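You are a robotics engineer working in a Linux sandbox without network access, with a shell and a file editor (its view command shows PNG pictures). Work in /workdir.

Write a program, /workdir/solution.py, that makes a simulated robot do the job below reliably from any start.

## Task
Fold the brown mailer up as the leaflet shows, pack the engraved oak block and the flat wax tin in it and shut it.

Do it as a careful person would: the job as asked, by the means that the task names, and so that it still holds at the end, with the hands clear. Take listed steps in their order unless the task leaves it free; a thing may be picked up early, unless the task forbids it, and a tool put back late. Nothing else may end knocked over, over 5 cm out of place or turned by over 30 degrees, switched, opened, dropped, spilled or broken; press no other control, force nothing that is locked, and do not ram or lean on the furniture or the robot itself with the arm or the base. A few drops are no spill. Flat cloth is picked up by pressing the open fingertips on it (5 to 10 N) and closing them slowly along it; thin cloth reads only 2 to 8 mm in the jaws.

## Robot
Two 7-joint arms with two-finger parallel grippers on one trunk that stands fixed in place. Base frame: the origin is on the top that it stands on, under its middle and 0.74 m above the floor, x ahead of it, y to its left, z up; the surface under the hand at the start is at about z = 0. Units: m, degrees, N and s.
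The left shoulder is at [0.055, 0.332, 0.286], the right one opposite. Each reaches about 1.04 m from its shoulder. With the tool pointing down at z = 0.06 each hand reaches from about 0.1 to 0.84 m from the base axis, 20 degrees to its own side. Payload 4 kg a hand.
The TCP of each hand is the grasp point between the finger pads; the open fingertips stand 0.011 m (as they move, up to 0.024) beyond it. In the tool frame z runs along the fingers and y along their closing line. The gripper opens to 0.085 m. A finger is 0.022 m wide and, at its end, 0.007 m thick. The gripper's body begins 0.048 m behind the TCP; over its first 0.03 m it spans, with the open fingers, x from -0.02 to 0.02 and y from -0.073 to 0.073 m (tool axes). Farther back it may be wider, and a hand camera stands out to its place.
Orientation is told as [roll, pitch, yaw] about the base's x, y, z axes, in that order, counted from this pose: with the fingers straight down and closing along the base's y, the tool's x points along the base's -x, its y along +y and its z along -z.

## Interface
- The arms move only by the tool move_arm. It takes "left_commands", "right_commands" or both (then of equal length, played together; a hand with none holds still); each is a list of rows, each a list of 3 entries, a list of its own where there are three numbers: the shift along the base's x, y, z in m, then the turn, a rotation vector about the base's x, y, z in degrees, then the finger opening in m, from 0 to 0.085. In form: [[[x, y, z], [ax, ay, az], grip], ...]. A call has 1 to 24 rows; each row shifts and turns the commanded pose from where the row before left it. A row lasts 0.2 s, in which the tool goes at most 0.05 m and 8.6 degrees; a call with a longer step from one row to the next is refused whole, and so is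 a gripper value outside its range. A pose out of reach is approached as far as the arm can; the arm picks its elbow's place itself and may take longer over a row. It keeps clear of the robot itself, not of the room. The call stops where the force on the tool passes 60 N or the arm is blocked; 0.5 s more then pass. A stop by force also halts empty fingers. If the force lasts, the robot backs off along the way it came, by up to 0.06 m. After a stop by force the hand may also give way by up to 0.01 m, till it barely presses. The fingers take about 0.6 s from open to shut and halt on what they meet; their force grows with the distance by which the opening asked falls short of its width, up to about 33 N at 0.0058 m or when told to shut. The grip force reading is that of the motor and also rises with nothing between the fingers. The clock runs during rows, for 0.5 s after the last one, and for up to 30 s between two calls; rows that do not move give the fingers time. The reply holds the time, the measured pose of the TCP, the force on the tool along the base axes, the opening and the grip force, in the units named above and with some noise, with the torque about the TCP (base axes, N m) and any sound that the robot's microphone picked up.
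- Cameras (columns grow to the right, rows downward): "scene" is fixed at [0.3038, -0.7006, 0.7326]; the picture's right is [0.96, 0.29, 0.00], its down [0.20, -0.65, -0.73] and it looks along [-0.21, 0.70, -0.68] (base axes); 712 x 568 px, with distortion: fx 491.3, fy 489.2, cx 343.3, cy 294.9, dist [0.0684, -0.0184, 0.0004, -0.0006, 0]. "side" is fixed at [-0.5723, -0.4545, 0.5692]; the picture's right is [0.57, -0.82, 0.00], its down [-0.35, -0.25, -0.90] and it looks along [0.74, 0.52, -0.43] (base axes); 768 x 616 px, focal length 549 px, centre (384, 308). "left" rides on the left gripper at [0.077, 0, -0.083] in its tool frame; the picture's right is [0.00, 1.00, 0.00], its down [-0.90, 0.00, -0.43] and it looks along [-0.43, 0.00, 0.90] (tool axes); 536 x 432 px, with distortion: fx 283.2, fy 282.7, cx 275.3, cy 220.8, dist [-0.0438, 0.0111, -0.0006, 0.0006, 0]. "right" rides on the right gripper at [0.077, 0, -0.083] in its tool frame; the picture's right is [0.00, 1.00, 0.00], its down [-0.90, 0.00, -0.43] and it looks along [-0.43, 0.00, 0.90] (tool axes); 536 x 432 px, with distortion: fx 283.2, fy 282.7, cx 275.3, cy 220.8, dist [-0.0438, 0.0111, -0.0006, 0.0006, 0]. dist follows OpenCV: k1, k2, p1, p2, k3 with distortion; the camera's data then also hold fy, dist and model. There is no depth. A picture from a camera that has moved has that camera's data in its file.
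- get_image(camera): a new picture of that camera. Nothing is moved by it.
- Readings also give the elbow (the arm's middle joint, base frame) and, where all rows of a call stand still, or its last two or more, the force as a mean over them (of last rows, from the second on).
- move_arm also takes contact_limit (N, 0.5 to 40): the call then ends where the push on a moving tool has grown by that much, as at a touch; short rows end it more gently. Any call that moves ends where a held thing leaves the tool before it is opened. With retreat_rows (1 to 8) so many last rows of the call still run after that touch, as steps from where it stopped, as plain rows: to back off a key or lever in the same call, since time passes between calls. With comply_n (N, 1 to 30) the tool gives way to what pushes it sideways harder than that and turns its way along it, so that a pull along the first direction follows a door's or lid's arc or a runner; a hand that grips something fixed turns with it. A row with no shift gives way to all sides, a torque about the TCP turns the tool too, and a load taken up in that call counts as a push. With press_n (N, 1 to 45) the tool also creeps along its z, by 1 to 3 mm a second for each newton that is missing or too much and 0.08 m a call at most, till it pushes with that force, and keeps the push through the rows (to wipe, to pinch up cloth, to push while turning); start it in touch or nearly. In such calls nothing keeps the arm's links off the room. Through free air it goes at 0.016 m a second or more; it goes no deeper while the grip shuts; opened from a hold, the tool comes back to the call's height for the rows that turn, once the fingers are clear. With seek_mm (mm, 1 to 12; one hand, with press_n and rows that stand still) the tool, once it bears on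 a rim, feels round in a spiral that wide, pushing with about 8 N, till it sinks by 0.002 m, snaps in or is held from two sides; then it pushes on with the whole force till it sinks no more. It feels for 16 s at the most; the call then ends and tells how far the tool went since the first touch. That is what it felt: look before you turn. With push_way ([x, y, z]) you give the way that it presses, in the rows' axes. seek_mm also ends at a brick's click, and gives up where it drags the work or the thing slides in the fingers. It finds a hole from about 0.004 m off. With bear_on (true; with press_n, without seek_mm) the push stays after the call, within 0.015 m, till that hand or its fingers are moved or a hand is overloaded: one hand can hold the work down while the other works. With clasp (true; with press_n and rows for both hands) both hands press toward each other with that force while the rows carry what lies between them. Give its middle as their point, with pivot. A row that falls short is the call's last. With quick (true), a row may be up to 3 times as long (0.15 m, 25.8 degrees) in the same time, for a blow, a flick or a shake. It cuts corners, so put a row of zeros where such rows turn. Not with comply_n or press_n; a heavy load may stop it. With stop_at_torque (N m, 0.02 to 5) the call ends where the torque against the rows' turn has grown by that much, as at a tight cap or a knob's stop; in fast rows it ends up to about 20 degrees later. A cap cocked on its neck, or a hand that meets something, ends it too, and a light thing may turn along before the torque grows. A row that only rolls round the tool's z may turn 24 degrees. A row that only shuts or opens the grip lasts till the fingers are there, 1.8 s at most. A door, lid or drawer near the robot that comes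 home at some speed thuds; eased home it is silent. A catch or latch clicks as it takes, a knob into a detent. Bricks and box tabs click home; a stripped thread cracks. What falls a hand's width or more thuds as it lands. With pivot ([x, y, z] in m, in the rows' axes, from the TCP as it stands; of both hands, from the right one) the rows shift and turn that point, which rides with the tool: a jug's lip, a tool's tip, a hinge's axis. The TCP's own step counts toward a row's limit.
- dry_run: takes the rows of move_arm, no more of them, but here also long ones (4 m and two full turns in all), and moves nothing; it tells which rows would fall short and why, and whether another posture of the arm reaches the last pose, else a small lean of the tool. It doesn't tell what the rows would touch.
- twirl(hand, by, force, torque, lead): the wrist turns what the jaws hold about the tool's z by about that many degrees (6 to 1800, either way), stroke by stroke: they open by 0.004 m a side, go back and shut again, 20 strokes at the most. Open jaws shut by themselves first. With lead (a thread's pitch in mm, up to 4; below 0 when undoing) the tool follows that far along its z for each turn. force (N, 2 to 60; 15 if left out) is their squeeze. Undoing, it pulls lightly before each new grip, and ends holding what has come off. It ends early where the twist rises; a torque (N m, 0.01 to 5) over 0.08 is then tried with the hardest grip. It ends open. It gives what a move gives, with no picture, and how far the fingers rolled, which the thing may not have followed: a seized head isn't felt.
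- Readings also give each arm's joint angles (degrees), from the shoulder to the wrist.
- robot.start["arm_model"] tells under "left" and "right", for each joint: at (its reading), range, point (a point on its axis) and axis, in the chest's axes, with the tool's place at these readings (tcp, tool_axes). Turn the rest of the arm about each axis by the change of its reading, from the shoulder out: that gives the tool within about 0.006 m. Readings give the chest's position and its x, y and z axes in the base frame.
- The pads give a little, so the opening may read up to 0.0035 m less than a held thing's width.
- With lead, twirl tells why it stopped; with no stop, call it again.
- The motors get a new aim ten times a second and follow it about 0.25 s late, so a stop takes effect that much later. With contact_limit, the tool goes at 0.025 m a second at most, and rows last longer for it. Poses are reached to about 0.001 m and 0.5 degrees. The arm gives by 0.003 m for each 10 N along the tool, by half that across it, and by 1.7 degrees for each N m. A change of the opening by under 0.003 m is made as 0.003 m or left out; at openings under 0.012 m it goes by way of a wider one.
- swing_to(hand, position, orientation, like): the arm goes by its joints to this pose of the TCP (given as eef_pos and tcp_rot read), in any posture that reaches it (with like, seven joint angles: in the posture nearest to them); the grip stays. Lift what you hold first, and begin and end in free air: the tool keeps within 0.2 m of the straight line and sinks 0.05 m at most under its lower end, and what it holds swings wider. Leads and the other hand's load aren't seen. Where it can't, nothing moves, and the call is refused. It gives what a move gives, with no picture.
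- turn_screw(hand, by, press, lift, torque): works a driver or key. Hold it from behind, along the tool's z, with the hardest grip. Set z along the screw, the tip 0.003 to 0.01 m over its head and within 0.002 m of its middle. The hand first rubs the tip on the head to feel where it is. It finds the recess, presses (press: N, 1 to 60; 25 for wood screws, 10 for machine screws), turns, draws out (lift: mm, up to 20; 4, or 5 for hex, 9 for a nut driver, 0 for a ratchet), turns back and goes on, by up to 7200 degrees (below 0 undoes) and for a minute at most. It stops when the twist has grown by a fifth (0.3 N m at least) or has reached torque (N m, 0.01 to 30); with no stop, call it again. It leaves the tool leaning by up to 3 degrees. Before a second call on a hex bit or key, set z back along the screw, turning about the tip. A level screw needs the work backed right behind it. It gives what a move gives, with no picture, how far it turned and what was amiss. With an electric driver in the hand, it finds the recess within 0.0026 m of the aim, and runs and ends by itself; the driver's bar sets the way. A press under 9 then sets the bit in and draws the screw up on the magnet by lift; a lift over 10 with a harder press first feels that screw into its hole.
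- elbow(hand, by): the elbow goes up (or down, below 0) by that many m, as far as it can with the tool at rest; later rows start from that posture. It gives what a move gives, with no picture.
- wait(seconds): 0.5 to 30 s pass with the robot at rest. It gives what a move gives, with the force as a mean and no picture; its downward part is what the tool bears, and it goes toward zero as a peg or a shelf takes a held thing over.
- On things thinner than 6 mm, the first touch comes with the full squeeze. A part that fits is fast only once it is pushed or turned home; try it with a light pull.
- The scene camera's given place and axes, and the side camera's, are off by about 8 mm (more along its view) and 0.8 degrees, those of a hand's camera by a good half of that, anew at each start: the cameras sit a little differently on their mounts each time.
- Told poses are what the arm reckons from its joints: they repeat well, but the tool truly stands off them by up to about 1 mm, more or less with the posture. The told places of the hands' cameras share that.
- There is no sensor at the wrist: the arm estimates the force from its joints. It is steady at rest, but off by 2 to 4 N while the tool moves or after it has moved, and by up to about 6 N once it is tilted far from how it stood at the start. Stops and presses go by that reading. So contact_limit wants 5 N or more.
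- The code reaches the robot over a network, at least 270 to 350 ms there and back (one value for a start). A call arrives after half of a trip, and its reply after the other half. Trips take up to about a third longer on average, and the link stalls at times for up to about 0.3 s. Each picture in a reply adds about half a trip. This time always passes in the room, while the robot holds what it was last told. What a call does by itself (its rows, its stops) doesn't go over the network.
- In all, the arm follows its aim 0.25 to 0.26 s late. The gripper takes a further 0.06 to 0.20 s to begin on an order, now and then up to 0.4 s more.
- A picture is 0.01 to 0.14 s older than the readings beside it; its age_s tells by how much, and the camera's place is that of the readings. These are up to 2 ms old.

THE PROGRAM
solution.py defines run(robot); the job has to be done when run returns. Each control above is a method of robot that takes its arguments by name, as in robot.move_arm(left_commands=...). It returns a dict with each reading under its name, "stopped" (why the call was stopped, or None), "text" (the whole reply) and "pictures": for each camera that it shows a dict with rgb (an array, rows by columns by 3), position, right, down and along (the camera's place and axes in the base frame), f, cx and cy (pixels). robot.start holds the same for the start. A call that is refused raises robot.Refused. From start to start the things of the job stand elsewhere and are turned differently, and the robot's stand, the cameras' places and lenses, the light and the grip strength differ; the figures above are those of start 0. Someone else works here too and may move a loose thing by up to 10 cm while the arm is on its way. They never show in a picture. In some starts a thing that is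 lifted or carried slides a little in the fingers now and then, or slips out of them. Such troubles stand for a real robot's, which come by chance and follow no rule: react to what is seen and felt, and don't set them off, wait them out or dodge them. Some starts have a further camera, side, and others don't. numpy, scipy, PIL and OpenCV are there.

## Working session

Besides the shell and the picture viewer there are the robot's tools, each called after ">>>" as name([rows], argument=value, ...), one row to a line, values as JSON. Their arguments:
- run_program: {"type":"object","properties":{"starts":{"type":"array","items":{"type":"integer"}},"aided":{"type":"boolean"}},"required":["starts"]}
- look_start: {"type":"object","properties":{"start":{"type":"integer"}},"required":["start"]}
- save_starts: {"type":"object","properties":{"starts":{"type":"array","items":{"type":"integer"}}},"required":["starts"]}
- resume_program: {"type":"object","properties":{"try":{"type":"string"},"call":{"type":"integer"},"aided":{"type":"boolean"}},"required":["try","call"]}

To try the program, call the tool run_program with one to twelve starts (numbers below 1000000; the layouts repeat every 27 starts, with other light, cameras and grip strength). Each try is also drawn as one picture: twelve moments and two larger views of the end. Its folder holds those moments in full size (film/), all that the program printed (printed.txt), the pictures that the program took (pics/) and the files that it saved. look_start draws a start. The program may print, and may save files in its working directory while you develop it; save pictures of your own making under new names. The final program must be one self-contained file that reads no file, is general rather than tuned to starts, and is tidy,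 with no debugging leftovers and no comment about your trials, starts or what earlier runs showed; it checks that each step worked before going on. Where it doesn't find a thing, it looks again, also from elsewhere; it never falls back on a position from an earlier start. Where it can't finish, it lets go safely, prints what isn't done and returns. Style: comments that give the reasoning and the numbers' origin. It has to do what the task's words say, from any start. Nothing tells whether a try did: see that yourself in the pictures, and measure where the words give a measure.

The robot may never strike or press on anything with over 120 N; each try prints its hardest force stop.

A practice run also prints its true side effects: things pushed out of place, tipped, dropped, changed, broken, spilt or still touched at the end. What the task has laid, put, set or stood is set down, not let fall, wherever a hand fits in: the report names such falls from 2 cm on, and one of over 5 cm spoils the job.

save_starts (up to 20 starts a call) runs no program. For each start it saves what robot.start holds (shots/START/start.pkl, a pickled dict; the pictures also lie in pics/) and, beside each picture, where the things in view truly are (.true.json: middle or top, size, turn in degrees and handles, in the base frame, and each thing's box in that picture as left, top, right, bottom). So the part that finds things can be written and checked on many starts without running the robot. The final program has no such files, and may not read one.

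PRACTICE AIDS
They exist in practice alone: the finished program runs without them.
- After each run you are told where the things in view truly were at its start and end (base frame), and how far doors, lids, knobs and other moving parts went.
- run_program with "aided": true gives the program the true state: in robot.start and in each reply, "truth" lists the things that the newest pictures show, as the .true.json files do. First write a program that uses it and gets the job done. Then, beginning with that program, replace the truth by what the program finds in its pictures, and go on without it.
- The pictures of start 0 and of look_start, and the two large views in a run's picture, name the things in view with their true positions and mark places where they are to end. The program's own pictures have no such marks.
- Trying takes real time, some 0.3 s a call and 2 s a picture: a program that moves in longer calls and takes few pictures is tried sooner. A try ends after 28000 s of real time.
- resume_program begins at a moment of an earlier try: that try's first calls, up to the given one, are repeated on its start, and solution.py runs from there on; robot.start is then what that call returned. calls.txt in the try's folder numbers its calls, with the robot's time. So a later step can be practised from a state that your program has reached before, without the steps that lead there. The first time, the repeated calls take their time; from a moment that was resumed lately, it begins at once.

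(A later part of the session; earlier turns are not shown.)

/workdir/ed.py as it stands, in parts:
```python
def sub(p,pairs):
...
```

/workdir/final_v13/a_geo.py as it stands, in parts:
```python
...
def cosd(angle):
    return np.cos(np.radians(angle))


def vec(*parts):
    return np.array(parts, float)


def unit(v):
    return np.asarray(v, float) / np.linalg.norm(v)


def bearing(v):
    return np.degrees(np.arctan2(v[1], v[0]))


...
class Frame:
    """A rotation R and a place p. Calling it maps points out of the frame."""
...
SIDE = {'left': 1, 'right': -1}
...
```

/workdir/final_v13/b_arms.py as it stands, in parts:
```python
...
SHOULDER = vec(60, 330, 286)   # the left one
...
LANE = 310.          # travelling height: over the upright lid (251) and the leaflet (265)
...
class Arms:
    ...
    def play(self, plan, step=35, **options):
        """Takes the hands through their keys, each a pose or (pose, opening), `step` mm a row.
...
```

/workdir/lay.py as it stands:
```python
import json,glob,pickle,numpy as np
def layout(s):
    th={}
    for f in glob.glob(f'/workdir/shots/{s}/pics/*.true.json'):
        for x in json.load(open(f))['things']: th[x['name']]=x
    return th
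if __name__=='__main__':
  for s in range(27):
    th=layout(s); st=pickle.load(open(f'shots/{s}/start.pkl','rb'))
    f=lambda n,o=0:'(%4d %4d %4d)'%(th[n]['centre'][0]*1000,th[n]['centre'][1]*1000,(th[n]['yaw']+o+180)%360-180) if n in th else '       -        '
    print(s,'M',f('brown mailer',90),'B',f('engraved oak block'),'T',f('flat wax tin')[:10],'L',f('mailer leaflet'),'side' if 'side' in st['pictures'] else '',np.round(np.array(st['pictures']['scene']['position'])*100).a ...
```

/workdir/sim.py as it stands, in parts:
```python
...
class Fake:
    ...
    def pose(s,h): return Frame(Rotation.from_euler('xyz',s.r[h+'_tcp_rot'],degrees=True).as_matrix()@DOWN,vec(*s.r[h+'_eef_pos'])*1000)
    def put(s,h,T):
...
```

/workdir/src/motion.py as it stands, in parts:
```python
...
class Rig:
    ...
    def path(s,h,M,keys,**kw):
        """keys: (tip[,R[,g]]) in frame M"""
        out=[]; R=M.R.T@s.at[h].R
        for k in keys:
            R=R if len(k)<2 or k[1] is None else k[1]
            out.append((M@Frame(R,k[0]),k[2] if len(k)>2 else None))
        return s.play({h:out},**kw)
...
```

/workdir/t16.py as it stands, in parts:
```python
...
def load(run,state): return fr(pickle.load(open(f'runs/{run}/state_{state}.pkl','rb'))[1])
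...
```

```bash
cd /workdir && grep -n "LOOKOUTS\|REST" -B2 -A4 final/d_plan.py final/c_eyes.py | head -80; ls runs | tail -8; ls runs/*104* | head -20
```

```text
final/d_plan.py-10-WATCH = pose(310, 260, 330, 0, 0, 70)   # an idle left hand looks on from here
final/d_plan.py-11-# From these the two hands' cameras see all of the table that the arms reach.
final/d_plan.py:12:LOOKOUTS = (pose(270, 520, 400, 0, 0, 0), pose(300, 150, 400, 0, 0, 0),
final/d_plan.py-13-            pose(230, 190, 300, 0, 0, -75), pose(220, 170, 300, 0, 0, 90))
final/d_plan.py:14:MORE_LOOKOUTS = (pose(330, 330, 400, 0, 0, 110), pose(120, 640, 400, 0, 0, 20), pose(380, 420, 400, 0, 0, -100))
final/d_plan.py-15-
final/d_plan.py-16-
final/d_plan.py-17-def side_stand(side, x, y):
final/d_plan.py-18-    """For work on one side, the mailer stands toward the other."""
104_start548
104_start549
104_start552
104_start553
104_start554
104_start557
104_start566
105_start552
runs/104_start540:
calls.txt
film
film.png
pics
printed.txt
solution.py

runs/104_start541:
calls.txt
film
film.png
pics
printed.txt
solution.py

runs/104_start543:
calls.txt
film
film.png
```

```bash
cd /workdir && head -12 runs/104_start552/calls.txt | cut -c1-400; head -5 runs/104_start552/printed.txt; echo; cat runs/105_start552/printed.txt | head -40 | cut -c1-300; cat build.py; sed -n 1,60p sim.py
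```

```text
1 1.6 s move_arm
2 11.9 s swing_to
3 15.0 s swing_to
4 22.4 s swing_to
5 32.7 s swing_to
6 33.8 s move_arm
7 41.2 s swing_to
8 48.6 s swing_to
9 48.9 s get_image
10 49.4 s get_image
11 54.6 s swing_to
12 59.5 s swing_to
Trying to find the mailer, the block and the tin: stopped (right hand): the arm was blocked; the commanded pose is now the measured one.
Trying to pack the block: the block is not in the fingers.
Trying to pack the block: the block is not in the fingers.
The mailer is folded, packed and shut.

t: 15.0
left_eef_pos: [0.2697, 0.5203, 0.424]
left_tcp_rot: [0.0, -0.1, -179.9]
left_force: [0.8, -0.3, 1.0]
left_moment: [0.1, 0.13, -0.01]
left_grip_width: 0.0851
left_grip_force: 0.1
left_joint angles: [-38.0, -4.1, 4.0, 89.1, 0.4, 95.1, 41.9]
left_elbow: [0.033, 0.3159, 0.706]
right_eef_pos: [0.5033, -0.1727, 0.432]
right_tcp_rot: [2.5, 4.9, -63.1]
right_force: [-10.4, -43.4, 13.7]
right_moment: [1.59, -1.73, -3.25]
right_grip_width: 0.084
right_grip_force: 0.0
right_joint angles: [16.6, 21.4, 1.3, 57.2, -5.8, 100.0, 100.2]
right_elbow: [0.2089, -0.291, 0.6781]
chest position: [0.0, -0.0002, 0.2858]
chest axes: [[1.0, 0.0004, 0.0002], [-0.0004, 1.0, 0.0006], [-0.0002, -0.0006, 1.0]]
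stops so far: 1
stopped (right hand): the arm was blocked; the commanded pose is now the measured one
"""build.py [last=N] [n=N] [tr=N] [run:step ...] | final"""
import sys,pickle,zlib,base64,glob,ast,re
src='\n\n'.join(open(f'/workdir/final/{f}.py').read().strip('\n')+'\n' for f in('a_geo','b_arms','c_eyes','d_plan','e_job'))
if sys.argv[1:]!=['final']:
    o=dict(last=99,n=99,tr=3); R={}
    for a in sys.argv[1:]:
        if '=' in a: k,v=a.split('='); o[k]=int(v)
        else:
            r,k=a.split(':'); d=sorted(glob.glob(f'/workdir/runs/{r}*'))[0]; t,s=pickle.load(open(f'{d}/state_{k}.pkl','rb'))
            R[t,int(k)]=base64.b64encode(zlib.compress(pickle.dumps(s))).decode(); print(d.split('/')[-1],[l.strip() for l in open(d+'/log.txt') if l.startswith(f'== {k} ')])
    src+='\n'+open('/workdir/final/dbg.py').read()+f"\nRESUME={R!r}\nLAST={o['last']}\nNSTEPS={o['n']}\nMAXTROUBLE={o['tr']}\n"+open('/workdir/final/harness.py').read()
ast.parse(src); open('/workdir/solution.py','w').write(src)
"""offline: kinematic fake with perfect perception"""
import sys,time,pickle; sys.path.insert(0,'/workdir')
from lay import layout
for f in('a_geo','b_arms','c_eyes','d_plan','e_job','dbg'): exec(open(f'/workdir/final/{f}.py').read())
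class Fake:
    class Refused(Exception): pass
    def __init__(s,n):
        s.start=dict(pickle.load(open(f'/workdir/shots/{n}/start.pkl','rb'))); s.start['text']=''; s.r=dict(s.start); s.job=None; s.bad={}; s.t=0; s.leaf=None; s.step=''
    def pose(s,h): return Frame(Rotation.from_euler('xyz',s.r[h+'_tcp_rot'],degrees=True).as_matrix()@DOWN,vec(*s.r[h+'_eef_pos'])*1000)
    def put(s,h,T):
        s.r[h+'_tcp_rot']=Rotation.from_matrix(T.R@DOWN).as_euler('xyz',degrees=True); s.r[h+'_eef_pos']=T.p/1000
        tip=T.backed(-TIP); s.r[h+'_elbow']=arm_balls(h,tip)[-1,:3]/1000
        g=s.g.get(h,85); B=arm_balls(h,tip,g); o=OTHER[h]; span=np.linalg.norm(from_shoulder(h,tip))
        m={'near':span-250,'far':715-span,'trunk':gap(B,TRUNK),'other':gap(B,arm_balls(o,s.pose(o).backed(-TIP),s.g.get(o,85)))-5,'wall':505-(B[:,0]+B[:,3]).max()}
        for i,x in enumerate(vec(175,126,175,175,175,117,175)-abs(posture(h,tip))): m['j%d'%(i+1)]=x
        if s.leaf:
            q=s.leaf.inverse()(B[:,:3]); k=(abs(q[:,0])<210+B[:,3]*.7)&(q[:,2]<265+B[:,3])
            if k.any(): m['leaf']=((-96+.5*q[k,2]-q[k,1])*.894-B[k,3]).min()
        for k,x in m.items():
            key=(s.step,h[0],k)
            if x<0 and x<s.bad.get(key,(0,))[0]: s.bad[key]=(round(x),np.round(tip.p))
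    g={}
    def done(s,txt=''): s.r['stopped']=txt or None; s.r['text']=''; return dict(s.r)
    def move_arm(s,contact_limit=None,**kw):
        n=len(next(iter(kw.values()))); s.t+=.2*n+.9
        for i in range(n):
            for k,rows in kw.items():
                h=k[:-9]; d,rv,g=rows[i]; assert np.linalg.norm(d)<=.05 and np.linalg.norm(rv)<=8.6,(d,rv)
                T=s.pose(h); s.g={**s.g,h:g*1000}; T=Frame(turn(rv)@T.R,T.p+vec(*d)*1000); s.put(h,T)
                s.r[h+'_grip_width']=g or (s.w/1000)
                if contact_limit in(7,) and T.backed(-TIP).p[2]<2: return s.done(f'stopped in row {i+1}')
        return s.done()
    w=3
    def swing_to(s,hand,position,orientation,like):
        s.t+=2.6; s.put(hand,Frame(Rotation.from_euler('xyz',orientation,degrees=True).as_matrix()@DOWN,vec(*position)*1000)); return s.done()
    def wait(s,seconds): s.t+=seconds+.4; s.done(); s.r['text']='heard: click'; return dict(s.r)
def sim(n,verbose=False,jit=0):
    th=layout(n); M=Truth(None).take(list(th.values())); rb=Fake(n); job=Job(rb); rng=np.random.default_rng(jit)
    at=lambda x:flat(x['centre'][0]*1000,x['centre'][1]*1000,x['yaw'])
    if jit: M=flat(*(M.p[:2]+rng.uniform(-40,40,2)),M.yaw+rng.uniform(-10,10))
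    if 'mailer leaflet' in th: rb.leaf=at(th['mailer leaflet'])
    log=[]; truth={'block':at(th['engraved oak block']),'tin':at(th['flat wax tin'])}
    def find():
        job.box=M; job.items=dict(truth)
        X,Y=np.meshgrid(*(PLAN_CORNER[i]+CELL*np.arange(PLAN_SIZE[i]) for i in(0,1)),indexing='ij')
        if abs(M.yaw)<90:
            job.table=(X>-60)&(X<480)&((Y<400)&(Y>-780) if M.p[1]<0 else (Y<720)&(Y>-440))
            if rb.leaf: q=rb.leaf.inverse()(np.stack([X,Y,X*0],-1)); job.table&=~((abs(q[...,0])<210)&(q[...,1]>-96))
            else: job.table&=~((X>330)&(Y<-30))
        else: job.table=(X>-50)&(X<300+(Y+430)*.07)&((Y<500)&(Y>-700) if M.p[1]<0 else (Y<780)&(Y>-430))
        job.table&=(np.hypot(X,Y)>60)&(np.hypot(X-60,abs(Y)-330)>60); job.rest()
    job.find_things=find; job.eyes.view=lambda h:None; job.eyes.follow_mailer=lambda v,p,a,l:(p,a)
    job.eyes.find_item=lambda name,v,m:job.items[name] or truth[name]
    def choose(v,ch,b=None):
        for o in ch:
            if len(o)==23: job.angles.update(lid=54)
            if 'back' in o[0] and 'tuck' in o[0]: job.angles['tuck']=0
            elif len(o)>100 and 'tuck' in o[0]: job.angles.update({'lid':44 if rb.step.startswith('lower') and job.box.p[0]<216 else 90 if rb.step.startswith('tuck') else 0,'tuck':90 if rb.step.startswith('tuck') else 50})
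    job.choose=choose; job.feel_edge=lambda *a:None
    tr=job.transfer
```

```bash
cd /workdir && python3 - <<'E'
import pickle,glob,numpy as np
for d in sorted(glob.glob('shots/*'),key=lambda s:int(s.split('/')[1])):
    s=pickle.load(open(d+'/start.pkl','rb'))
    L=np.array(s['left_eef_pos'])*1000;R=np.array(s['right_eef_pos'])*1000
    def rb(p,side):
        v=p[:2]-np.array([60,330*side]); return round(np.hypot(*v)), round(np.degrees(np.arctan2(v[1]*side,v[0])))
    print(d,L.round(),rb(L,1),R.round(),rb(R,-1), np.round(s['left_joint angles']),np.round(s['right_joint angles']))
E
```

```text
shots/0 [169. 663. 325.] (350, 72) [373.  52. 292.] (494, -51) [ -64.    6.    9.   97.   -1.   77. -107.] [ 52.  26.   2.  75.  -1.  78. 130.]
shots/1 [462. 423. 234.] (413, 13) [376. -16. 334.] (446, -45) [  30.   27.   63.  100.  -26.   69. -140.] [ 44.  19.  -1.  79.   0.  82. 135.]
shots/2 [ 64. 801. 244.] (471, 90) [374.  40. 313.] (486, -50) [-83.  25.  10.  86.  -4.  69. -86.] [ 51.  24.   2.  74.  -1.  82. 131.]
shots/3 [374. -40. 339.] (485, -50) [ 447. -569.  309.] (455, 32) [ 49.  24.  -1.  70.   0.  86. 130.] [ -12.   22.   30.   82.  -11.   80. -138.]
shots/4 [ 62. 677. 329.] (347, 90) [372.  59. 288.] (499, -51) [-87.   5.   3.  97.  -0.  78. -90.] [ 52.  27.   2.  75.  -1.  78. 130.]
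shots/5 [373. -49. 321.] (492, -50) [ 392. -490.  303.] (369, 26) [ 52.  25.   3.  71.  -1.  84. 131.] [   8.   10.   40.   98.   -7.   74. -146.]
shots/6 [497. 565. 239.] (496, 28) [375.  22. 310.] (472, -48) [  -9.   30.   32.   82.  -16.   72. -138.] [ 49.  23.   1.  77.  -0.  80. 132.]
shots/7 [374. -40. 245.] (485, -50) [ 406. -524.  296.] (397, 29) [ 47.  27.  -4.  83.   2.  70. 129.] [  -0.   14.   38.   95.   -9.   74. -140.]
shots/8 [ 65. 802. 283.] (472, 89) [372.  56. 322.] (497, -51) [-83.  23.  10.  81.  -4.  76. -87.] [ 52.  26.   2.  70.  -1.  84. 130.]
shots/9 [ 65. 802. 287.] (472, 89) [372.  52. 277.] (494, -51) [-79.  23.  16.  81.  -6.  76. -85.] [ 51.  27.   1.  77.  -1.  76. 130.]
shots/10 [542. -45. 297.] (610, -38) [  64. -800.  282.] (471, 90) [ 37.  45.  -3.  41.   2.  94. 141.] [-84.  23.   8.  82.  -3.  75. -88.]
shots/11 [372. -53. 294.] (494, -51) [ 441. -456.  318.] (401, 18) [ 53.  26.   4.  75.  -2.  79. 131.] [  23.   17.   56.   91.  -14.   80. -145.]
shots/12 [515. 558. 264.] (509, 27) [376.  18. 317.] (470, -48) [  -4.   32.   40.   77.  -20.   78. -137.] [ 49.  22.   3.  77.  -1.  81. 133.]
shots/13 [432. 616. 258.] (469, 38) [376.  17. 232.] (469, -48) [ -31.   24.   10.   85.   -4.   71. -138.] [ 48.  25.   1.  88.  -0.  67. 133.]
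shots/14 [392. 459. 308.] (356, 21) [377.   9. 288.] (464, -47) [  10.    8.   37.  100.   -5.   74. -153.] [ 46.  22.  -1.  82.   0.  75. 133.]
shots/15 [374. -38. 243.] (484, -49) [  64. -801.  278.] (471, 89) [ 39.  28. -16.  83.   8.  70. 124.] [-86.  23.   6.  82.  -2.  74. -88.]
shots/16 [208. 782. 270.] (475, 72) [376.  25. 305.] (475, -48) [ -59.   25.   20.   83.   -9.   74. -100.] [ 49.  23.   1.  77.  -0.  79. 132.]
shots/17 [419. 500. 289.] (398, 25) [371.  64. 333.] (502, -52) [   0.   14.   33.   95.   -8.   73. -146.] [ 53.  26.   3.  67.  -1.  86. 129.]
shots/18 [474. 459. 274.] (434, 17) [452. -85. 256.] (463, -32) [  16.   23.   48.   91.  -18.   74. -145.] [ 14.  26. -27.  86.  12.  71. 137.]
shots/19 [382. 498. 333.] (363, 28) [375.  29. 324.] (478, -49) [   5.    8.   38.   95.   -5.   79. -146.] [ 49.  23.   0.  74.   0.  83. 131.]
shots/20 [423. 622. 256.] (466, 39) [371.  63. 258.] (501, -52) [ -38.   24.    2.   86.   -1.   70. -140.] [ 51.  28.  -0.  78.   0.  74. 128.]
shots/21 [541. -54. 326.] (615, -39) [ 405. -582.  286.] (427, 36) [ 40.  47.   4.  32.  -3. 101. 143.] [ -22.   18.   20.   90.   -6.   73. -137.]
shots/22 [431. 455. 259.] (392, 19) [375.  31. 251.] (479, -49) [  18.   17.   48.  100.  -14.   68. -146.] [ 48.  26.  -2.  84.   1.  71. 131.]
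shots/23 [439. 549. 309.] (438, 30) [375.  30. 256.] (478, -49) [  -6.   20.   34.   85.  -11.   79. -139.] [ 49.  25.   0.  83.  -0.  71. 132.]
shots/24 [454. 572. 267.] (463, 32) [376.  31. 258.] (479, -49) [ -15.   24.   25.   86.  -10.   73. -139.] [ 48.  25.  -0.  83.   0.  72. 131.]
shots/25 [ 62. 677. 337.] (347, 90) [376.  10. 331.] (464, -47) [-79.   5.  12.  96.  -1.  79. -89.] [ 47.  21.   0.  76.   0.  83. 133.]
shots/26 [ 90. 800. 253.] (471, 86) [374.  32. 279.] (480, -49) [-79.  25.  11.  85.  -5.  71. -89.] [ 49.  25.   0.  80.  -0.  75. 131.]
```

```bash
cd /workdir && cat > /tmp/p1.py <<'E'
import sys; sys.path.insert(0,'/workdir')
from ed import sub
sub('b_arms',[('''def posture(hand, tip):
''','''def drawn_in(hand, point, reach):
    """A point's place on the plan, brought within so much of the shoulder."""
    outward = point[:2] - SHOULDER[:2] * (1, SIDE[hand])
    return point[:2] - max(0, np.linalg.norm(outward) - reach) * unit(outward)


def posture(hand, tip):
'''),
('''            outward = tip.p[:2] - SHOULDER[:2] * (1, SIDE[hand])
            excess = max(0, np.linalg.norm(outward) - 590)
            options = [pose(*(tip.p[:2] - excess * unit(outward)), LANE, 0, 0, tip.yaw + by) for by in (0, 15, -15)]
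''','''            options = [pose(*drawn_in(hand, tip.p, 590), LANE, 0, 0, tip.yaw + by) for by in (0, 15, -15)]
''')])
sub('e_job',[('''        self.arms.play({hand: [(Frame(at.R, (min(at.p[0], 470), at.p[1], 360)), 85)]   # up, and within reach
                        for hand, at in self.arms.at.items()})
''','''        """The hands first rise and draw in, since a swing goes round the shoulder and a wall may stand ahead."""
        self.arms.play({hand: [(Frame(at.R, (min(at.p[0], 470), at.p[1], 360)), 85),
                               Frame(at.R, (*drawn_in(hand, at.p, 330), 360))]
                        for hand, at in self.arms.at.items()})
''')])
E
python3 /tmp/p1.py; sed -n 60,120p sim.py; sed -n 295,345p final/e_job.py
```

```text
    tr=job.transfer
    def transfer(name,goals,leans,into):
        rb.w=ITEM_WIDTH[name]; t=time.time(); r=tr(name,goals,leans,into); rb.w=3; log.append(f"{name}>{'box' if into and r else r and np.round(r.p[:2])}"); return r
    job.transfer=transfer
    for nm in('draw_blank','pinch'):
        def w(*a,f=getattr(job,nm),nm=nm):
            if nm!='pinch' or job.holder!=a[0]: log.append('cage' if not a else f'p{a[0][0]}{a[1].p[1]:.0f}')
            return f(*a)
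        setattr(job,nm,w)
    t=time.time()
    for what,step in job.steps():
        rb.step=what[:22]
        try: step()
        except Trouble as e: log.append(f'!!{what}: {e}'); break
    print(n,fm(M),' '.join(log),round(rb.t),f'cpu{time.time()-t:.0f}',flush=True)
    return rb.bad
if __name__=='__main__':
    from multiprocessing import Pool
    S=list(map(int,sys.argv[1:])) or range(27); allb={}
    with Pool(2) as p:
        for n,b in zip(S,p.map(sim,S)):
            for k,v in b.items(): allb.setdefault(k,[]).append((v[0],n,v[1]))
    for k,v in allb.items(): v.sort(key=lambda x:x[0]); print(k,v[0],len(v))
        goal = end @ grasp.inverse() @ place
        grasp = seen @ place.inverse() @ grasp
        arms.move(hand, grasp.backed(45))
        if not arms.move(hand, grasp, contact_limit=10):
            raise Trouble(f'the fingers met something on their way down to the {name}')
        arms.grip(hand, 0)
        self.items[name] = None

        def check_grasp():
            if abs(arms.width(hand) - ITEM_WIDTH[name]) > 6:   # the pads give by up to 3.5
                raise Trouble(f'the {name} is not in the fingers')

        def set_down(tip, shove=(0, 0, 0)):
            arms.move(hand, tip.at_height(arms.at[hand].p[2]))
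            low = tip.shifted(0, 0, 12)
            arms.move(hand, low, low.shifted(*shove), tip.shifted(*shove).shifted(0, 0, -4), step=5, contact_limit=8)
            check_grasp()
            return arms.at[hand].p[2] < tip.p[2] + 12

        def release():
            arms.grip(hand, ITEM_WIDTH[name] + 7)
            arms.move(hand, arms.at[hand].backed(ITEM_HOVER))

        check_grasp()
        try:
            arms.move(hand, *keys)
            check_grasp()
            if into:
                self.look(OTHER[hand])
                end = self.box @ into.inverse() @ end
            # The block is shoved up to the back wall, 10 mm off, or the tuck would come down on it.
            shove = self.box.R[:, 0] * (12 if into and name == 'block' else 0)
            if (into and apart(self.box, into) > 30) or not set_down(end, shove):
                raise Trouble(f'the {name} did not go into its place')
        except Trouble:   # if it is still held, it is taken back the way it came
            check_grasp()
            reached = np.argmin([np.linalg.norm((key.p - arms.at[hand].p)[:2]) for key in keys])
            arms.move(hand, *keys[reached::-1])
            set_down(grasp)
            release()
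            self.items[name] = seen
            raise
        release()
        self.rest()
        return goal

    def clear_bench(self):
        for name in self.items:
            if (footprint(item_shape(name, self.place_of(name))) & self.bench()).any():
                self.park(name)
```

```bash
cd /workdir && cp sim.py /tmp/sim_old.py && python3 - <<'E'
s=open('sim.py').read()
old="        s.t+=2.6; s.put(hand,"
new='''        a=s.pose(hand).p[:2]-SHOULDER[:2]*(1,SIDE[hand]); b=vec(*position)[:2]*1000-SHOULDER[:2]*(1,SIDE[hand])
        ra,rb_,ba,bb=np.hypot(*a),np.hypot(*b),bearing(a),bearing(b); tt=np.linspace(0,1,21)
        lin=(60+(ra+(rb_-ra)*tt)*cosd(ba+(bb-ba)*tt)).max(); worst=(60+max(ra,rb_)*cosd(ba+(bb-ba)*tt)).max()
        for k,x in(('swing lin',400-lin),('swing worst',440-worst)):
            key=(s.step,hand[0],k)
            if s.wall and x<0 and x<s.bad.get(key,(0,))[0]: s.bad[key]=(round(x),np.round([ra,ba,rb_,bb]))
        s.t+=2.6; s.put(hand,'''
assert old in s
s=s.replace(old,new).replace("    at=lambda x:","    rb.wall=abs(M.yaw)<90\n    at=lambda x:")
open('sim.py','w').write(s)
E
time python3 sim.py 2>&1 | tail -90 | cut -c1-200
```

```text
0 (201.3,154.9,-9.0) tin>[272. 484.] cage pr25 pr-45 pl45 pr-45 block>box tin>box pr-55 pr-55 865 cpu4
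4 (210.4,180.0,156.0) block>[244. 540.] pr0 pr25 pr25 pr-45 pl45 pr-45 block>box tin>box pr-55 pr-55 898 cpu4
1 (136.4,45.9,3.0) block>[272. 484.] tin>[188. 568.] cage pr25 pr-45 pl45 pr-45 block>box tin>box pr-55 pr-55 891 cpu4
5 (173.4,-80.4,178.0) block>[ 216. -552.] tin>[ 104. -580.] pr25 pr-45 pl45 pr-45 block>box tin>box pr-55 pr-55 866 cpu4
6 (115.9,157.1,0.0) tin>[160. 568.] cage pr25 pr-45 pl45 pr-45 block>box tin>box pr-55 pr-55 863 cpu3
2 (187.8,133.3,7.0) tin>[272. 484.] pr25 pr-45 pl45 pr-45 block>box tin>box pr-55 pr-55 829 cpu6
7 (126.4,-115.1,3.0) block>[  20. -580.] cage pr25 pr-45 pl45 pr-45 block>box tin>None tin>[ 244. -524.] tin>box pr-55 pr-55 908 cpu4
3 (196.0,-142.0,-161.0) block>[ 216. -552.] tin>[  20. -580.] pr25 pr-45 pl45 pr-45 block>box tin>box pr-55 pr-55 866 cpu4
8 (200.6,117.0,-27.0) block>[244. 512.] tin>[160. 568.] cage pr25 pr-45 pl45 pr-45 block>box tin>box pr-55 pr-55 896 cpu4
12 (194.6,127.0,-23.0) block>[272. 484.] tin>[160. 568.] cage pr25 pr-45 pl45 pr-45 block>box tin>box pr-55 pr-55 896 cpu4
9 (169.0,159.2,13.0) tin>[272. 484.] cage pr25 pr-45 pl45 pr-45 block>box tin>box pr-55 pr-55 866 cpu3
13 (171.0,139.4,-167.0) block>[160. 568.] pr25 pr-45 pl45 pr-45 block>box tin>box pr-55 pr-55 843 cpu4
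10 (204.5,-94.0,153.0) block>[ 188. -552.] tin>[  20. -580.] pr25 pr-45 pl45 pr-45 block>box tin>box pr-55 pr-55 871 cpu4
14 (142.3,146.2,163.0) block>[272. 484.] pr25 pr25 pr25 pr-45 pl45 pr-45 block>box tin>box pr-55 pr-55 886 cpu4
11 (144.7,-118.9,-15.0) block>[ 216. -552.] cage pr25 pr-45 pl45 pr-45 block>box tin>None tin>[  20. -580.] tin>box pr-55 pr-55 904 cpu4
15 (207.2,-83.4,-168.0) tin>[  20. -580.] pr25 pr-45 pl45 pr-45 block>box tin>box pr-55 pr-55 846 cpu4
16 (153.2,132.1,14.0) cage pr25 pr-45 pl45 pr-45 block>box tin>box pr-55 pr-55 821 cpu3
20 (110.2,161.0,-1.0) tin>[132. 596.] cage pr25 pr-45 pl45 pr-45 block>box tin>box pr-55 pr-55 864 cpu3
21 (120.0,-135.0,177.0) block>[ 216. -552.] tin>[ 104. -580.] pl0 pr25 pr25 pr-45 pl45 pr-45 block>box tin>box pr-55 pr-55 913 cpu4
17 (172.8,111.4,8.0) block>[272. 484.] tin>[160. 568.] pr25 pr-45 pl45 pr-45 block>box tin>box pr-55 pr-55 858 cpu6
22 (141.0,120.2,-174.0) block>[160. 568.] pr25 pr-45 pl45 pr-45 block>box tin>box pr-55 pr-55 843 cpu4
18 (213.2,86.2,-8.0) block>[272. 484.] tin>[160. 568.] pr25 pr-45 pl45 pr-45 block>box tin>box pr-55 pr-55 871 cpu7
23 (159.6,144.4,-162.0) block>[160. 568.] pr25 pr-45 pl45 pr-45 block>box tin>None tin>[272. 484.] tin>box pr-55 pr-55 869 cpu4
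24 (176.0,87.2,-13.0) block>[272. 484.] tin>[160. 568.] cage pr25 pr-45 pl45 pr-45 block>box tin>box pr-55 pr-55 897 cpu3
19 (200.1,126.4,25.0) block>[244. 512.] tin>[132. 596.] pr25 pr-45 pl45 pr-45 block>box tin>box pr-55 pr-55 860 cpu6
25 (146.5,160.1,-1.0) tin>[272. 568.] cage pr25 pr-45 pl45 pr-45 block>None block>[132. 596.] block>box tin>box pr-55 pr-55 899 cpu3
26 (191.0,86.0,-16.0) tin>[104. 596.] cage pr25 pr-45 pl45 pr-45 block>box tin>box pr-55 pr-55 872 cpu3
('find the mailer, the b', 'r', 'swing worst') (-103, 17, array([502.,  52., 260.,  16.])) 17
('move the block and the', 'l', 'swing worst') (-188, 26, array([260., -16., 590., -78.])) 14
('raise the front wall', 'r', 'swing worst') (-79, 0, array([477.,  50., 260.,  16.])) 17
('raise the back wall', 'r', 'swing worst') (-85, 2, array([260.,  16., 483.,  83.])) 17
('raise the back wall', 'l', 'swing lin') (-33, 0, array([374.,  -4., 374.,  -4.])) 17
('crease the back wall', 'l', 'wall') (0, 0, array([259., 214.,  36.])) 27
('fold in the left ears', 'r', 'trunk') (-10, 0, array([124.,  23.,   5.])) 27
('stand the lid upright', 'l', 'swing lin') (-35, 0, array([252.,  -8., 433., -30.])) 17
('stand the lid upright', 'l', 'swing worst') (-48, 0, array([252.,  -8., 433., -30.])) 17
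('crease the tuck', 'l', 'other') (-7, 0, array([359.,  85., 144.])) 27
('find the mailer, the b', 'l', 'swing lin') (-115, 12, array([509.,  27., 509.,  27.])) 7
('find the mailer, the b', 'l', 'swing worst') (-123, 12, array([509.,  27., 253.,   8.])) 14
('find the mailer, the b', 'l', 'wall') (-70, 12, array([515., 558., 310.])) 5
('raise the front wall', 'r', 'leaf') (-5, 6, array([366.,  36.,  -1.])) 1
('find the mailer, the b', 'r', 'swing lin') (-52, 18, array([463.,  32., 260.,  16.])) 3
('move the block and the', 'r', 'swing worst') (-188, 24, array([590.,  74., 260.,  16.])) 3
('pack the tin', 'r', 'swing worst') (-24, 7, array([419.,  68., 260.,  16.])) 2
('raise the front wall', 'l', 'swing worst') (-35, 11, array([260., -16., 431., -52.])) 1
('pack the tin', 'l', 'swing worst') (-38, 16, array([260., -16., 435., -95.])) 1
('find the mailer, the b', 'r', 'wall') (-7, 18, array([452., -85., 310.])) 1
('fold in the right ears', 'r', 'leaf') (-4, 20, array([ 288., -147.,   18.])) 1
('move the block and the', 'l', 'other') (-8, 24, array([310., 327., 330.])) 1
('move the block and the', 'r', 'other') (-1, 24, array([219., 238., 310.])) 1
real	0m57.588s
user	1m48.775s
sys	0m0.132s
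```

```bash
cd /workdir && cp -r final final_v14 && python3 build.py final && awk 'length>120{print FILENAME": "FNR": "length}' solution.py; wc -l solution.py; python3 -m pyflakes solution.py 2>&1 | head; ls runs | grep ^104; cp solution.py solution_106.py; diff solution_104.py solution.py
```

```text
1803 solution.py
python3.13: No module named pyflakes
104_start540
104_start541
104_start543
104_start544
104_start547
104_start548
104_start549
104_start552
104_start553
104_start554
104_start557
104_start566
195a196,201
> def drawn_in(hand, point, reach):
>     """A point's place on the plan, brought within so much of the shoulder."""
>     outward = point[:2] - SHOULDER[:2] * (1, SIDE[hand])
>     return point[:2] - max(0, np.linalg.norm(outward) - reach) * unit(outward)
> 
> 
389,391c395
<             outward = tip.p[:2] - SHOULDER[:2] * (1, SIDE[hand])
<             excess = max(0, np.linalg.norm(outward) - 590)
<             options = [pose(*(tip.p[:2] - excess * unit(outward)), LANE, 0, 0, tip.yaw + by) for by in (0, 15, -15)]
---
>             options = [pose(*drawn_in(hand, tip.p, 590), LANE, 0, 0, tip.yaw + by) for by in (0, 15, -15)]
1068c1072,1074
<         self.arms.play({hand: [(Frame(at.R, (min(at.p[0], 470), at.p[1], 360)), 85)]   # up, and within reach
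---
>         """The hands first rise and draw in, since a swing goes round the shoulder and a wall may stand ahead."""
>         self.arms.play({hand: [(Frame(at.R, (min(at.p[0], 470), at.p[1], 360)), 85),
>                                Frame(at.R, (*drawn_in(hand, at.p, 330), 360))]
```

>>> run_program(starts=[812,815,816,820,821,822,825,826,828,829,830,831])

```text
start 812: the program ran to its end; ended at 1309 s after 471 calls; force stops 0; side effects: none; picture: runs/106_start812/film.png
truly, at the start (base frame, m): brown mailer middle [0.188, 0.133, 0.002], turned -83.0 degrees; engraved oak block middle [0.115, 0.637, 0.01], turned -56.0 degrees; brown mailer inside top [0.192, 0.134, 0.003], turned -83.0 degrees; flat wax tin middle [0.15, -0.185, 0.01], turned -171.0 degrees; brown mailer right lid wing middle [0.39, 0.04, 0.002], turned to 0.0 degrees (shut 90.0, open 0.0); brown mailer right back ear middle [0.296, 0.018, 0.002], turned to 0.0 degrees (shut 90.0, open 0.0); brown mailer lid middle [0.375, 0.156, 0.002], turned to -0.0 degrees (shut 90.0, open 0.0); brown mailer back wall middle [0.282, 0.145, 0.002], turned to -0.0 degrees (shut 90.0, open 0.0); brown mailer tuck flap middle [0.464, 0.167, 0.002], turned to -0.0 degrees (shut 90.0, open 0.0); brown mailer right outer wall middle [0.204, -0.003, 0.002], turned to 0.0 degrees (shut 90.0, open 0.0); brown mailer right wall top middle [0.209, -0.039, 0.002], turned to 0.0 degrees (shut 90.0, open 0.0); brown mailer left lid wing middle [0.361, 0.273, 0.002], turned to 0.0 degrees (shut 90.0, open 0.0); brown mailer right inner wall middle [0.213, -0.075, 0.002], turned to 0.0 degrees (shut 90.0, open 0.0); mailer leaflet middle [0.432, -0.22, 0.133], turned -98.0 degrees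; brown mailer left back ear middle [0.265, 0.271, 0.002], turned to 0.0 degrees (shut 90.0, open 0.0); brown mailer right front ear middle [0.11, -0.005, 0.002], turned to -0.0 degrees (shut 90.0, open 0.0)
truly, at the end (base frame, m): brown mailer middle [0.212, 0.022, 0.002], turned -89.0 degrees; engraved oak block middle [0.221, -0.007, 0.013], turned -179.0 degrees; brown mailer inside top [0.216, 0.022, 0.003], turned -89.0 degrees; flat wax tin middle [0.21, 0.062, 0.013], turned 56.0 degrees; mailer leaflet middle [0.432, -0.22, 0.133], turned -98.0 degrees; brown mailer left wall top middle [0.21, 0.122, 0.069], turned to 89.6 degrees (shut 90.0, open 0.0); brown mailer right wall top middle [0.214, -0.078, 0.069], turned to 86.1 degrees (shut 90.0, open 0.0); brown mailer left back ear middle [0.243, 0.123, 0.033], turned to 89.6 degrees (shut 90.0, open 0.0); brown mailer left lid wing middle [0.21, 0.114, 0.043], turned to 89.1 degrees (shut 90.0, open 0.0); brown mailer left outer wall middle [0.21, 0.125, 0.035], turned to 89.6 degrees (shut 90.0, open 0.0); brown mailer left inner wall middle [0.21, 0.118, 0.036], turned to 89.8 degrees (shut 90.0, open 0.0); brown mailer left front ear middle [0.176, 0.121, 0.034], turned to 89.5 degrees (shut 90.0, open 0.0); brown mailer right back ear middle [0.248, -0.078, 0.033], turned to 89.6 degrees (shut 90.0, open 0.0); brown mailer right lid wing middle [0.214, -0.071, 0.043], turned to 89.1 degrees (shut 90.0, open 0.0); brown mailer right outer wall middle [0.214, -0.082, 0.035], turned to 89.6 degrees (shut 90.0, open 0.0); brown mailer right inner wall middle [0.214, -0.075, 0.036], turned to 93.3 degrees (shut 90.0, open 0.0)
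truly, parts that move: brown mailer right lid wing turns from 90 (shut) to 0 (open) degrees: 0 at the start, 0 to 105.8 on the way, 89.1 at the end; brown mailer right back ear turns from 90 (shut) to 0 (open) degrees: 0 at the start, -77.2 to 142.1 on the way, 89.6 at the end; brown mailer lid turns from 90 (shut) to 0 (open) degrees: -0 at the start, -87.5 to 106.9 on the way, 89.4 at the end; brown mailer back wall turns from 90 (shut) to 0 (open) degrees: -0 at the start, -0.8 to 161.8 on the way, 91 at the end; brown mailer tuck flap turns from 90 (shut) to 0 (open) degrees: -0 at the start, -0.5 to 114.2 on the way, 90.2 at the end; brown mailer right outer wall turns from 90 (shut) to 0 (open) degrees: 0 at the start, -1.1 to 90.4 on the way, 89.6 at the end; brown mailer right wall top turns from 90 (shut) to 0 (open) degrees: 0 at the start, 0 to 90.2 on the way, 86.1 at the end; brown mailer left lid wing turns from 90 (shut) to 0 (open) degrees: 0 at the start, -1.3 to 103.9 on the way, 89.1 at the end
Trying to pack the block: the block is not in the fingers.
The mailer is folded, packed and shut.

start 815: the program ran to its end; ended at 1245 s after 454 calls; force stops 0; side effects: none; picture: runs/106_start815/film.png
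truly, at the start (base frame, m): brown mailer middle [0.173, -0.08, 0.002], turned 88.0 degrees; engraved oak block middle [0.209, -0.435, 0.01], turned -59.0 degrees; brown mailer inside top [0.169, -0.08, 0.003], turned 88.0 degrees; flat wax tin middle [0.084, 0.156, 0.01], turned 90.0 degrees; brown mailer front wall middle [0.268, -0.083, 0.002], turned to 0.0 degrees (shut 90.0, open 0.0); brown mailer right front ear middle [0.271, 0.044, 0.002], turned to -0.0 degrees (shut 90.0, open 0.0); brown mailer left front ear middle [0.263, -0.211, 0.002], turned to -0.0 degrees (shut 90.0, open 0.0); brown mailer right outer wall middle [0.177, 0.057, 0.002], turned to 0.0 degrees (shut 90.0, open 0.0); brown mailer right wall top middle [0.178, 0.093, 0.002], turned to 0.0 degrees (shut 90.0, open 0.0); brown mailer right inner wall middle [0.179, 0.13, 0.002], turned to 0.0 degrees (shut 90.0, open 0.0); brown mailer left outer wall middle [0.17, -0.217, 0.002], turned to 0.0 degrees (shut 90.0, open 0.0); brown mailer back wall middle [0.078, -0.078, 0.002], turned to -0.0 degrees (shut 90.0, open 0.0); brown mailer right back ear middle [0.083, 0.05, 0.002], turned to 0.0 degrees (shut 90.0, open 0.0); brown mailer left wall top middle [0.169, -0.254, 0.002], turned to 0.0 degrees (shut 90.0, open 0.0); brown mailer left inner wall middle [0.167, -0.29, 0.002], turned to 0.0 degrees (shut 90.0, open 0.0); brown mailer left back ear middle [0.076, -0.205, 0.002], turned to 0.0 degrees (shut 90.0, open 0.0)
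truly, at the end (base frame, m): brown mailer middle [0.212, 0.021, 0.002], turned -90.0 degrees; engraved oak block middle [0.219, -0.009, 0.013], turned 179.0 degrees; brown mailer inside top [0.216, 0.021, 0.003], turned -90.0 degrees; flat wax tin middle [0.207, 0.057, 0.013], turned -135.0 degrees; brown mailer left wall top middle [0.212, 0.121, 0.069], turned to 88.7 degrees (shut 90.0, open 0.0); brown mailer right wall top middle [0.211, -0.079, 0.069], turned to 85.9 degrees (shut 90.0, open 0.0); brown mailer left back ear middle [0.246, 0.121, 0.033], turned to 89.6 degrees (shut 90.0, open 0.0); brown mailer left lid wing middle [0.212, 0.113, 0.043], turned to 89.1 degrees (shut 90.0, open 0.0); brown mailer left outer wall middle [0.213, 0.124, 0.035], turned to 89.6 degrees (shut 90.0, open 0.0); brown mailer left inner wall middle [0.212, 0.117, 0.036], turned to 90.6 degrees (shut 90.0, open 0.0); brown mailer left front ear middle [0.178, 0.121, 0.034], turned to 89.5 degrees (shut 90.0, open 0.0); brown mailer right back ear middle [0.244, -0.08, 0.033], turned to 89.6 degrees (shut 90.0, open 0.0); brown mailer right lid wing middle [0.211, -0.072, 0.043], turned to 89.1 degrees (shut 90.0, open 0.0); brown mailer right outer wall middle [0.211, -0.083, 0.035], turned to 89.6 degrees (shut 90.0, open 0.0); brown mailer right inner wall middle [0.211, -0.076, 0.036], turned to 93.5 degrees (shut 90.0, open 0.0); brown mailer lid middle [0.212, 0.021, 0.068], turned to 89.4 degrees (shut 90.0, open 0.0)
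truly, parts that move: brown mailer front wall turns from 90 (shut) to 0 (open) degrees: 0 at the start, 0 to 127.7 on the way, 89.4 at the end; brown mailer right front ear turns from 90 (shut) to 0 (open) degrees: -0 at the start, -0 to 142.8 on the way, 89.5 at the end; brown mailer left front ear turns from 90 (shut) to 0 (open) degrees: -0 at the start, -0 to 146.9 on the way, 89.5 at the end; brown mailer right outer wall turns from 90 (shut) to 0 (open) degrees: 0 at the start, -0.5 to 90.4 on the way, 89.6 at the end; brown mailer right wall top turns from 90 (shut) to 0 (open) degrees: 0 at the start, 0 to 88.3 on the way, 85.9 at the end; brown mailer right inner wall turns from 90 (shut) to 0 (open) degrees: 0 at the start, 0 to 107.6 on the way, 93.5 at the end; brown mailer left outer wall turns from 90 (shut) to 0 (open) degrees: 0 at the start, 0 to 90.4 on the way, 89.6 at the end; brown mailer back wall turns from 90 (shut) to 0 (open) degrees: -0 at the start, -0.7 to 161.9 on the way, 91 at the end
The mailer is folded, packed and shut.

start 816: the program ran to its end; ended at 1335 s after 482 calls; force stops 0; side effects: none; picture: runs/106_start816/film.png
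truly, at the start (base frame, m): brown mailer middle [0.116, 0.157, 0.002], turned -90.0 degrees; engraved oak block middle [0.272, 0.565, 0.01], turned -87.0 degrees; brown mailer inside top [0.12, 0.157, 0.003], turned -90.0 degrees; flat wax tin middle [0.156, -0.213, 0.01], turned -157.0 degrees; brown mailer right lid wing middle [0.305, 0.041, 0.002], turned to 0.0 degrees (shut 90.0, open 0.0); brown mailer tuck flap middle [0.394, 0.158, 0.002], turned to -0.0 degrees (shut 90.0, open 0.0); brown mailer lid middle [0.304, 0.158, 0.002], turned to -0.0 degrees (shut 90.0, open 0.0); brown mailer right back ear middle [0.21, 0.03, 0.002], turned to 0.0 degrees (shut 90.0, open 0.0); mailer leaflet middle [0.428, -0.216, 0.133], turned -95.0 degrees; brown mailer back wall middle [0.211, 0.157, 0.002], turned to -0.0 degrees (shut 90.0, open 0.0); brown mailer left lid wing middle [0.305, 0.275, 0.002], turned to 0.0 degrees (shut 90.0, open 0.0); brown mailer left back ear middle [0.209, 0.285, 0.002], turned to 0.0 degrees (shut 90.0, open 0.0); brown mailer right outer wall middle [0.116, 0.02, 0.002], turned to 0.0 degrees (shut 90.0, open 0.0); brown mailer right wall top middle [0.116, -0.017, 0.002], turned to 0.0 degrees (shut 90.0, open 0.0); brown mailer left inner wall middle [0.115, 0.367, 0.002], turned to 0.0 degrees (shut 90.0, open 0.0); brown mailer right inner wall middle [0.116, -0.053, 0.002], turned to 0.0 degrees (shut 90.0, open 0.0)
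truly, at the end (base frame, m): brown mailer middle [0.208, 0.02, 0.002], turned -89.0 degrees; engraved oak block middle [0.216, -0.008, 0.013], turned 0.0 degrees; brown mailer inside top [0.212, 0.02, 0.003], turned -89.0 degrees; flat wax tin middle [0.204, 0.058, 0.013], turned -22.0 degrees; mailer leaflet middle [0.43, -0.22, 0.133], turned -96.0 degrees; brown mailer left wall top middle [0.207, 0.121, 0.069], turned to 89.2 degrees (shut 90.0, open 0.0); brown mailer right wall top middle [0.209, -0.08, 0.069], turned to 86.9 degrees (shut 90.0, open 0.0); brown mailer left back ear middle [0.241, 0.121, 0.033], turned to 89.6 degrees (shut 90.0, open 0.0); brown mailer left lid wing middle [0.207, 0.113, 0.043], turned to 89.1 degrees (shut 90.0, open 0.0); brown mailer left outer wall middle [0.207, 0.124, 0.035], turned to 89.6 degrees (shut 90.0, open 0.0); brown mailer left inner wall middle [0.207, 0.117, 0.036], turned to 90.2 degrees (shut 90.0, open 0.0); brown mailer right back ear middle [0.242, -0.079, 0.033], turned to 89.6 degrees (shut 90.0, open 0.0); brown mailer left front ear middle [0.173, 0.12, 0.034], turned to 89.5 degrees (shut 90.0, open 0.0); brown mailer right lid wing middle [0.209, -0.072, 0.043], turned to 89.1 degrees (shut 90.0, open 0.0); brown mailer right outer wall middle [0.209, -0.083, 0.035], turned to 89.6 degrees (shut 90.0, open 0.0); brown mailer right inner wall middle [0.209, -0.076, 0.036], turned to 92.5 degrees (shut 90.0, open 0.0)
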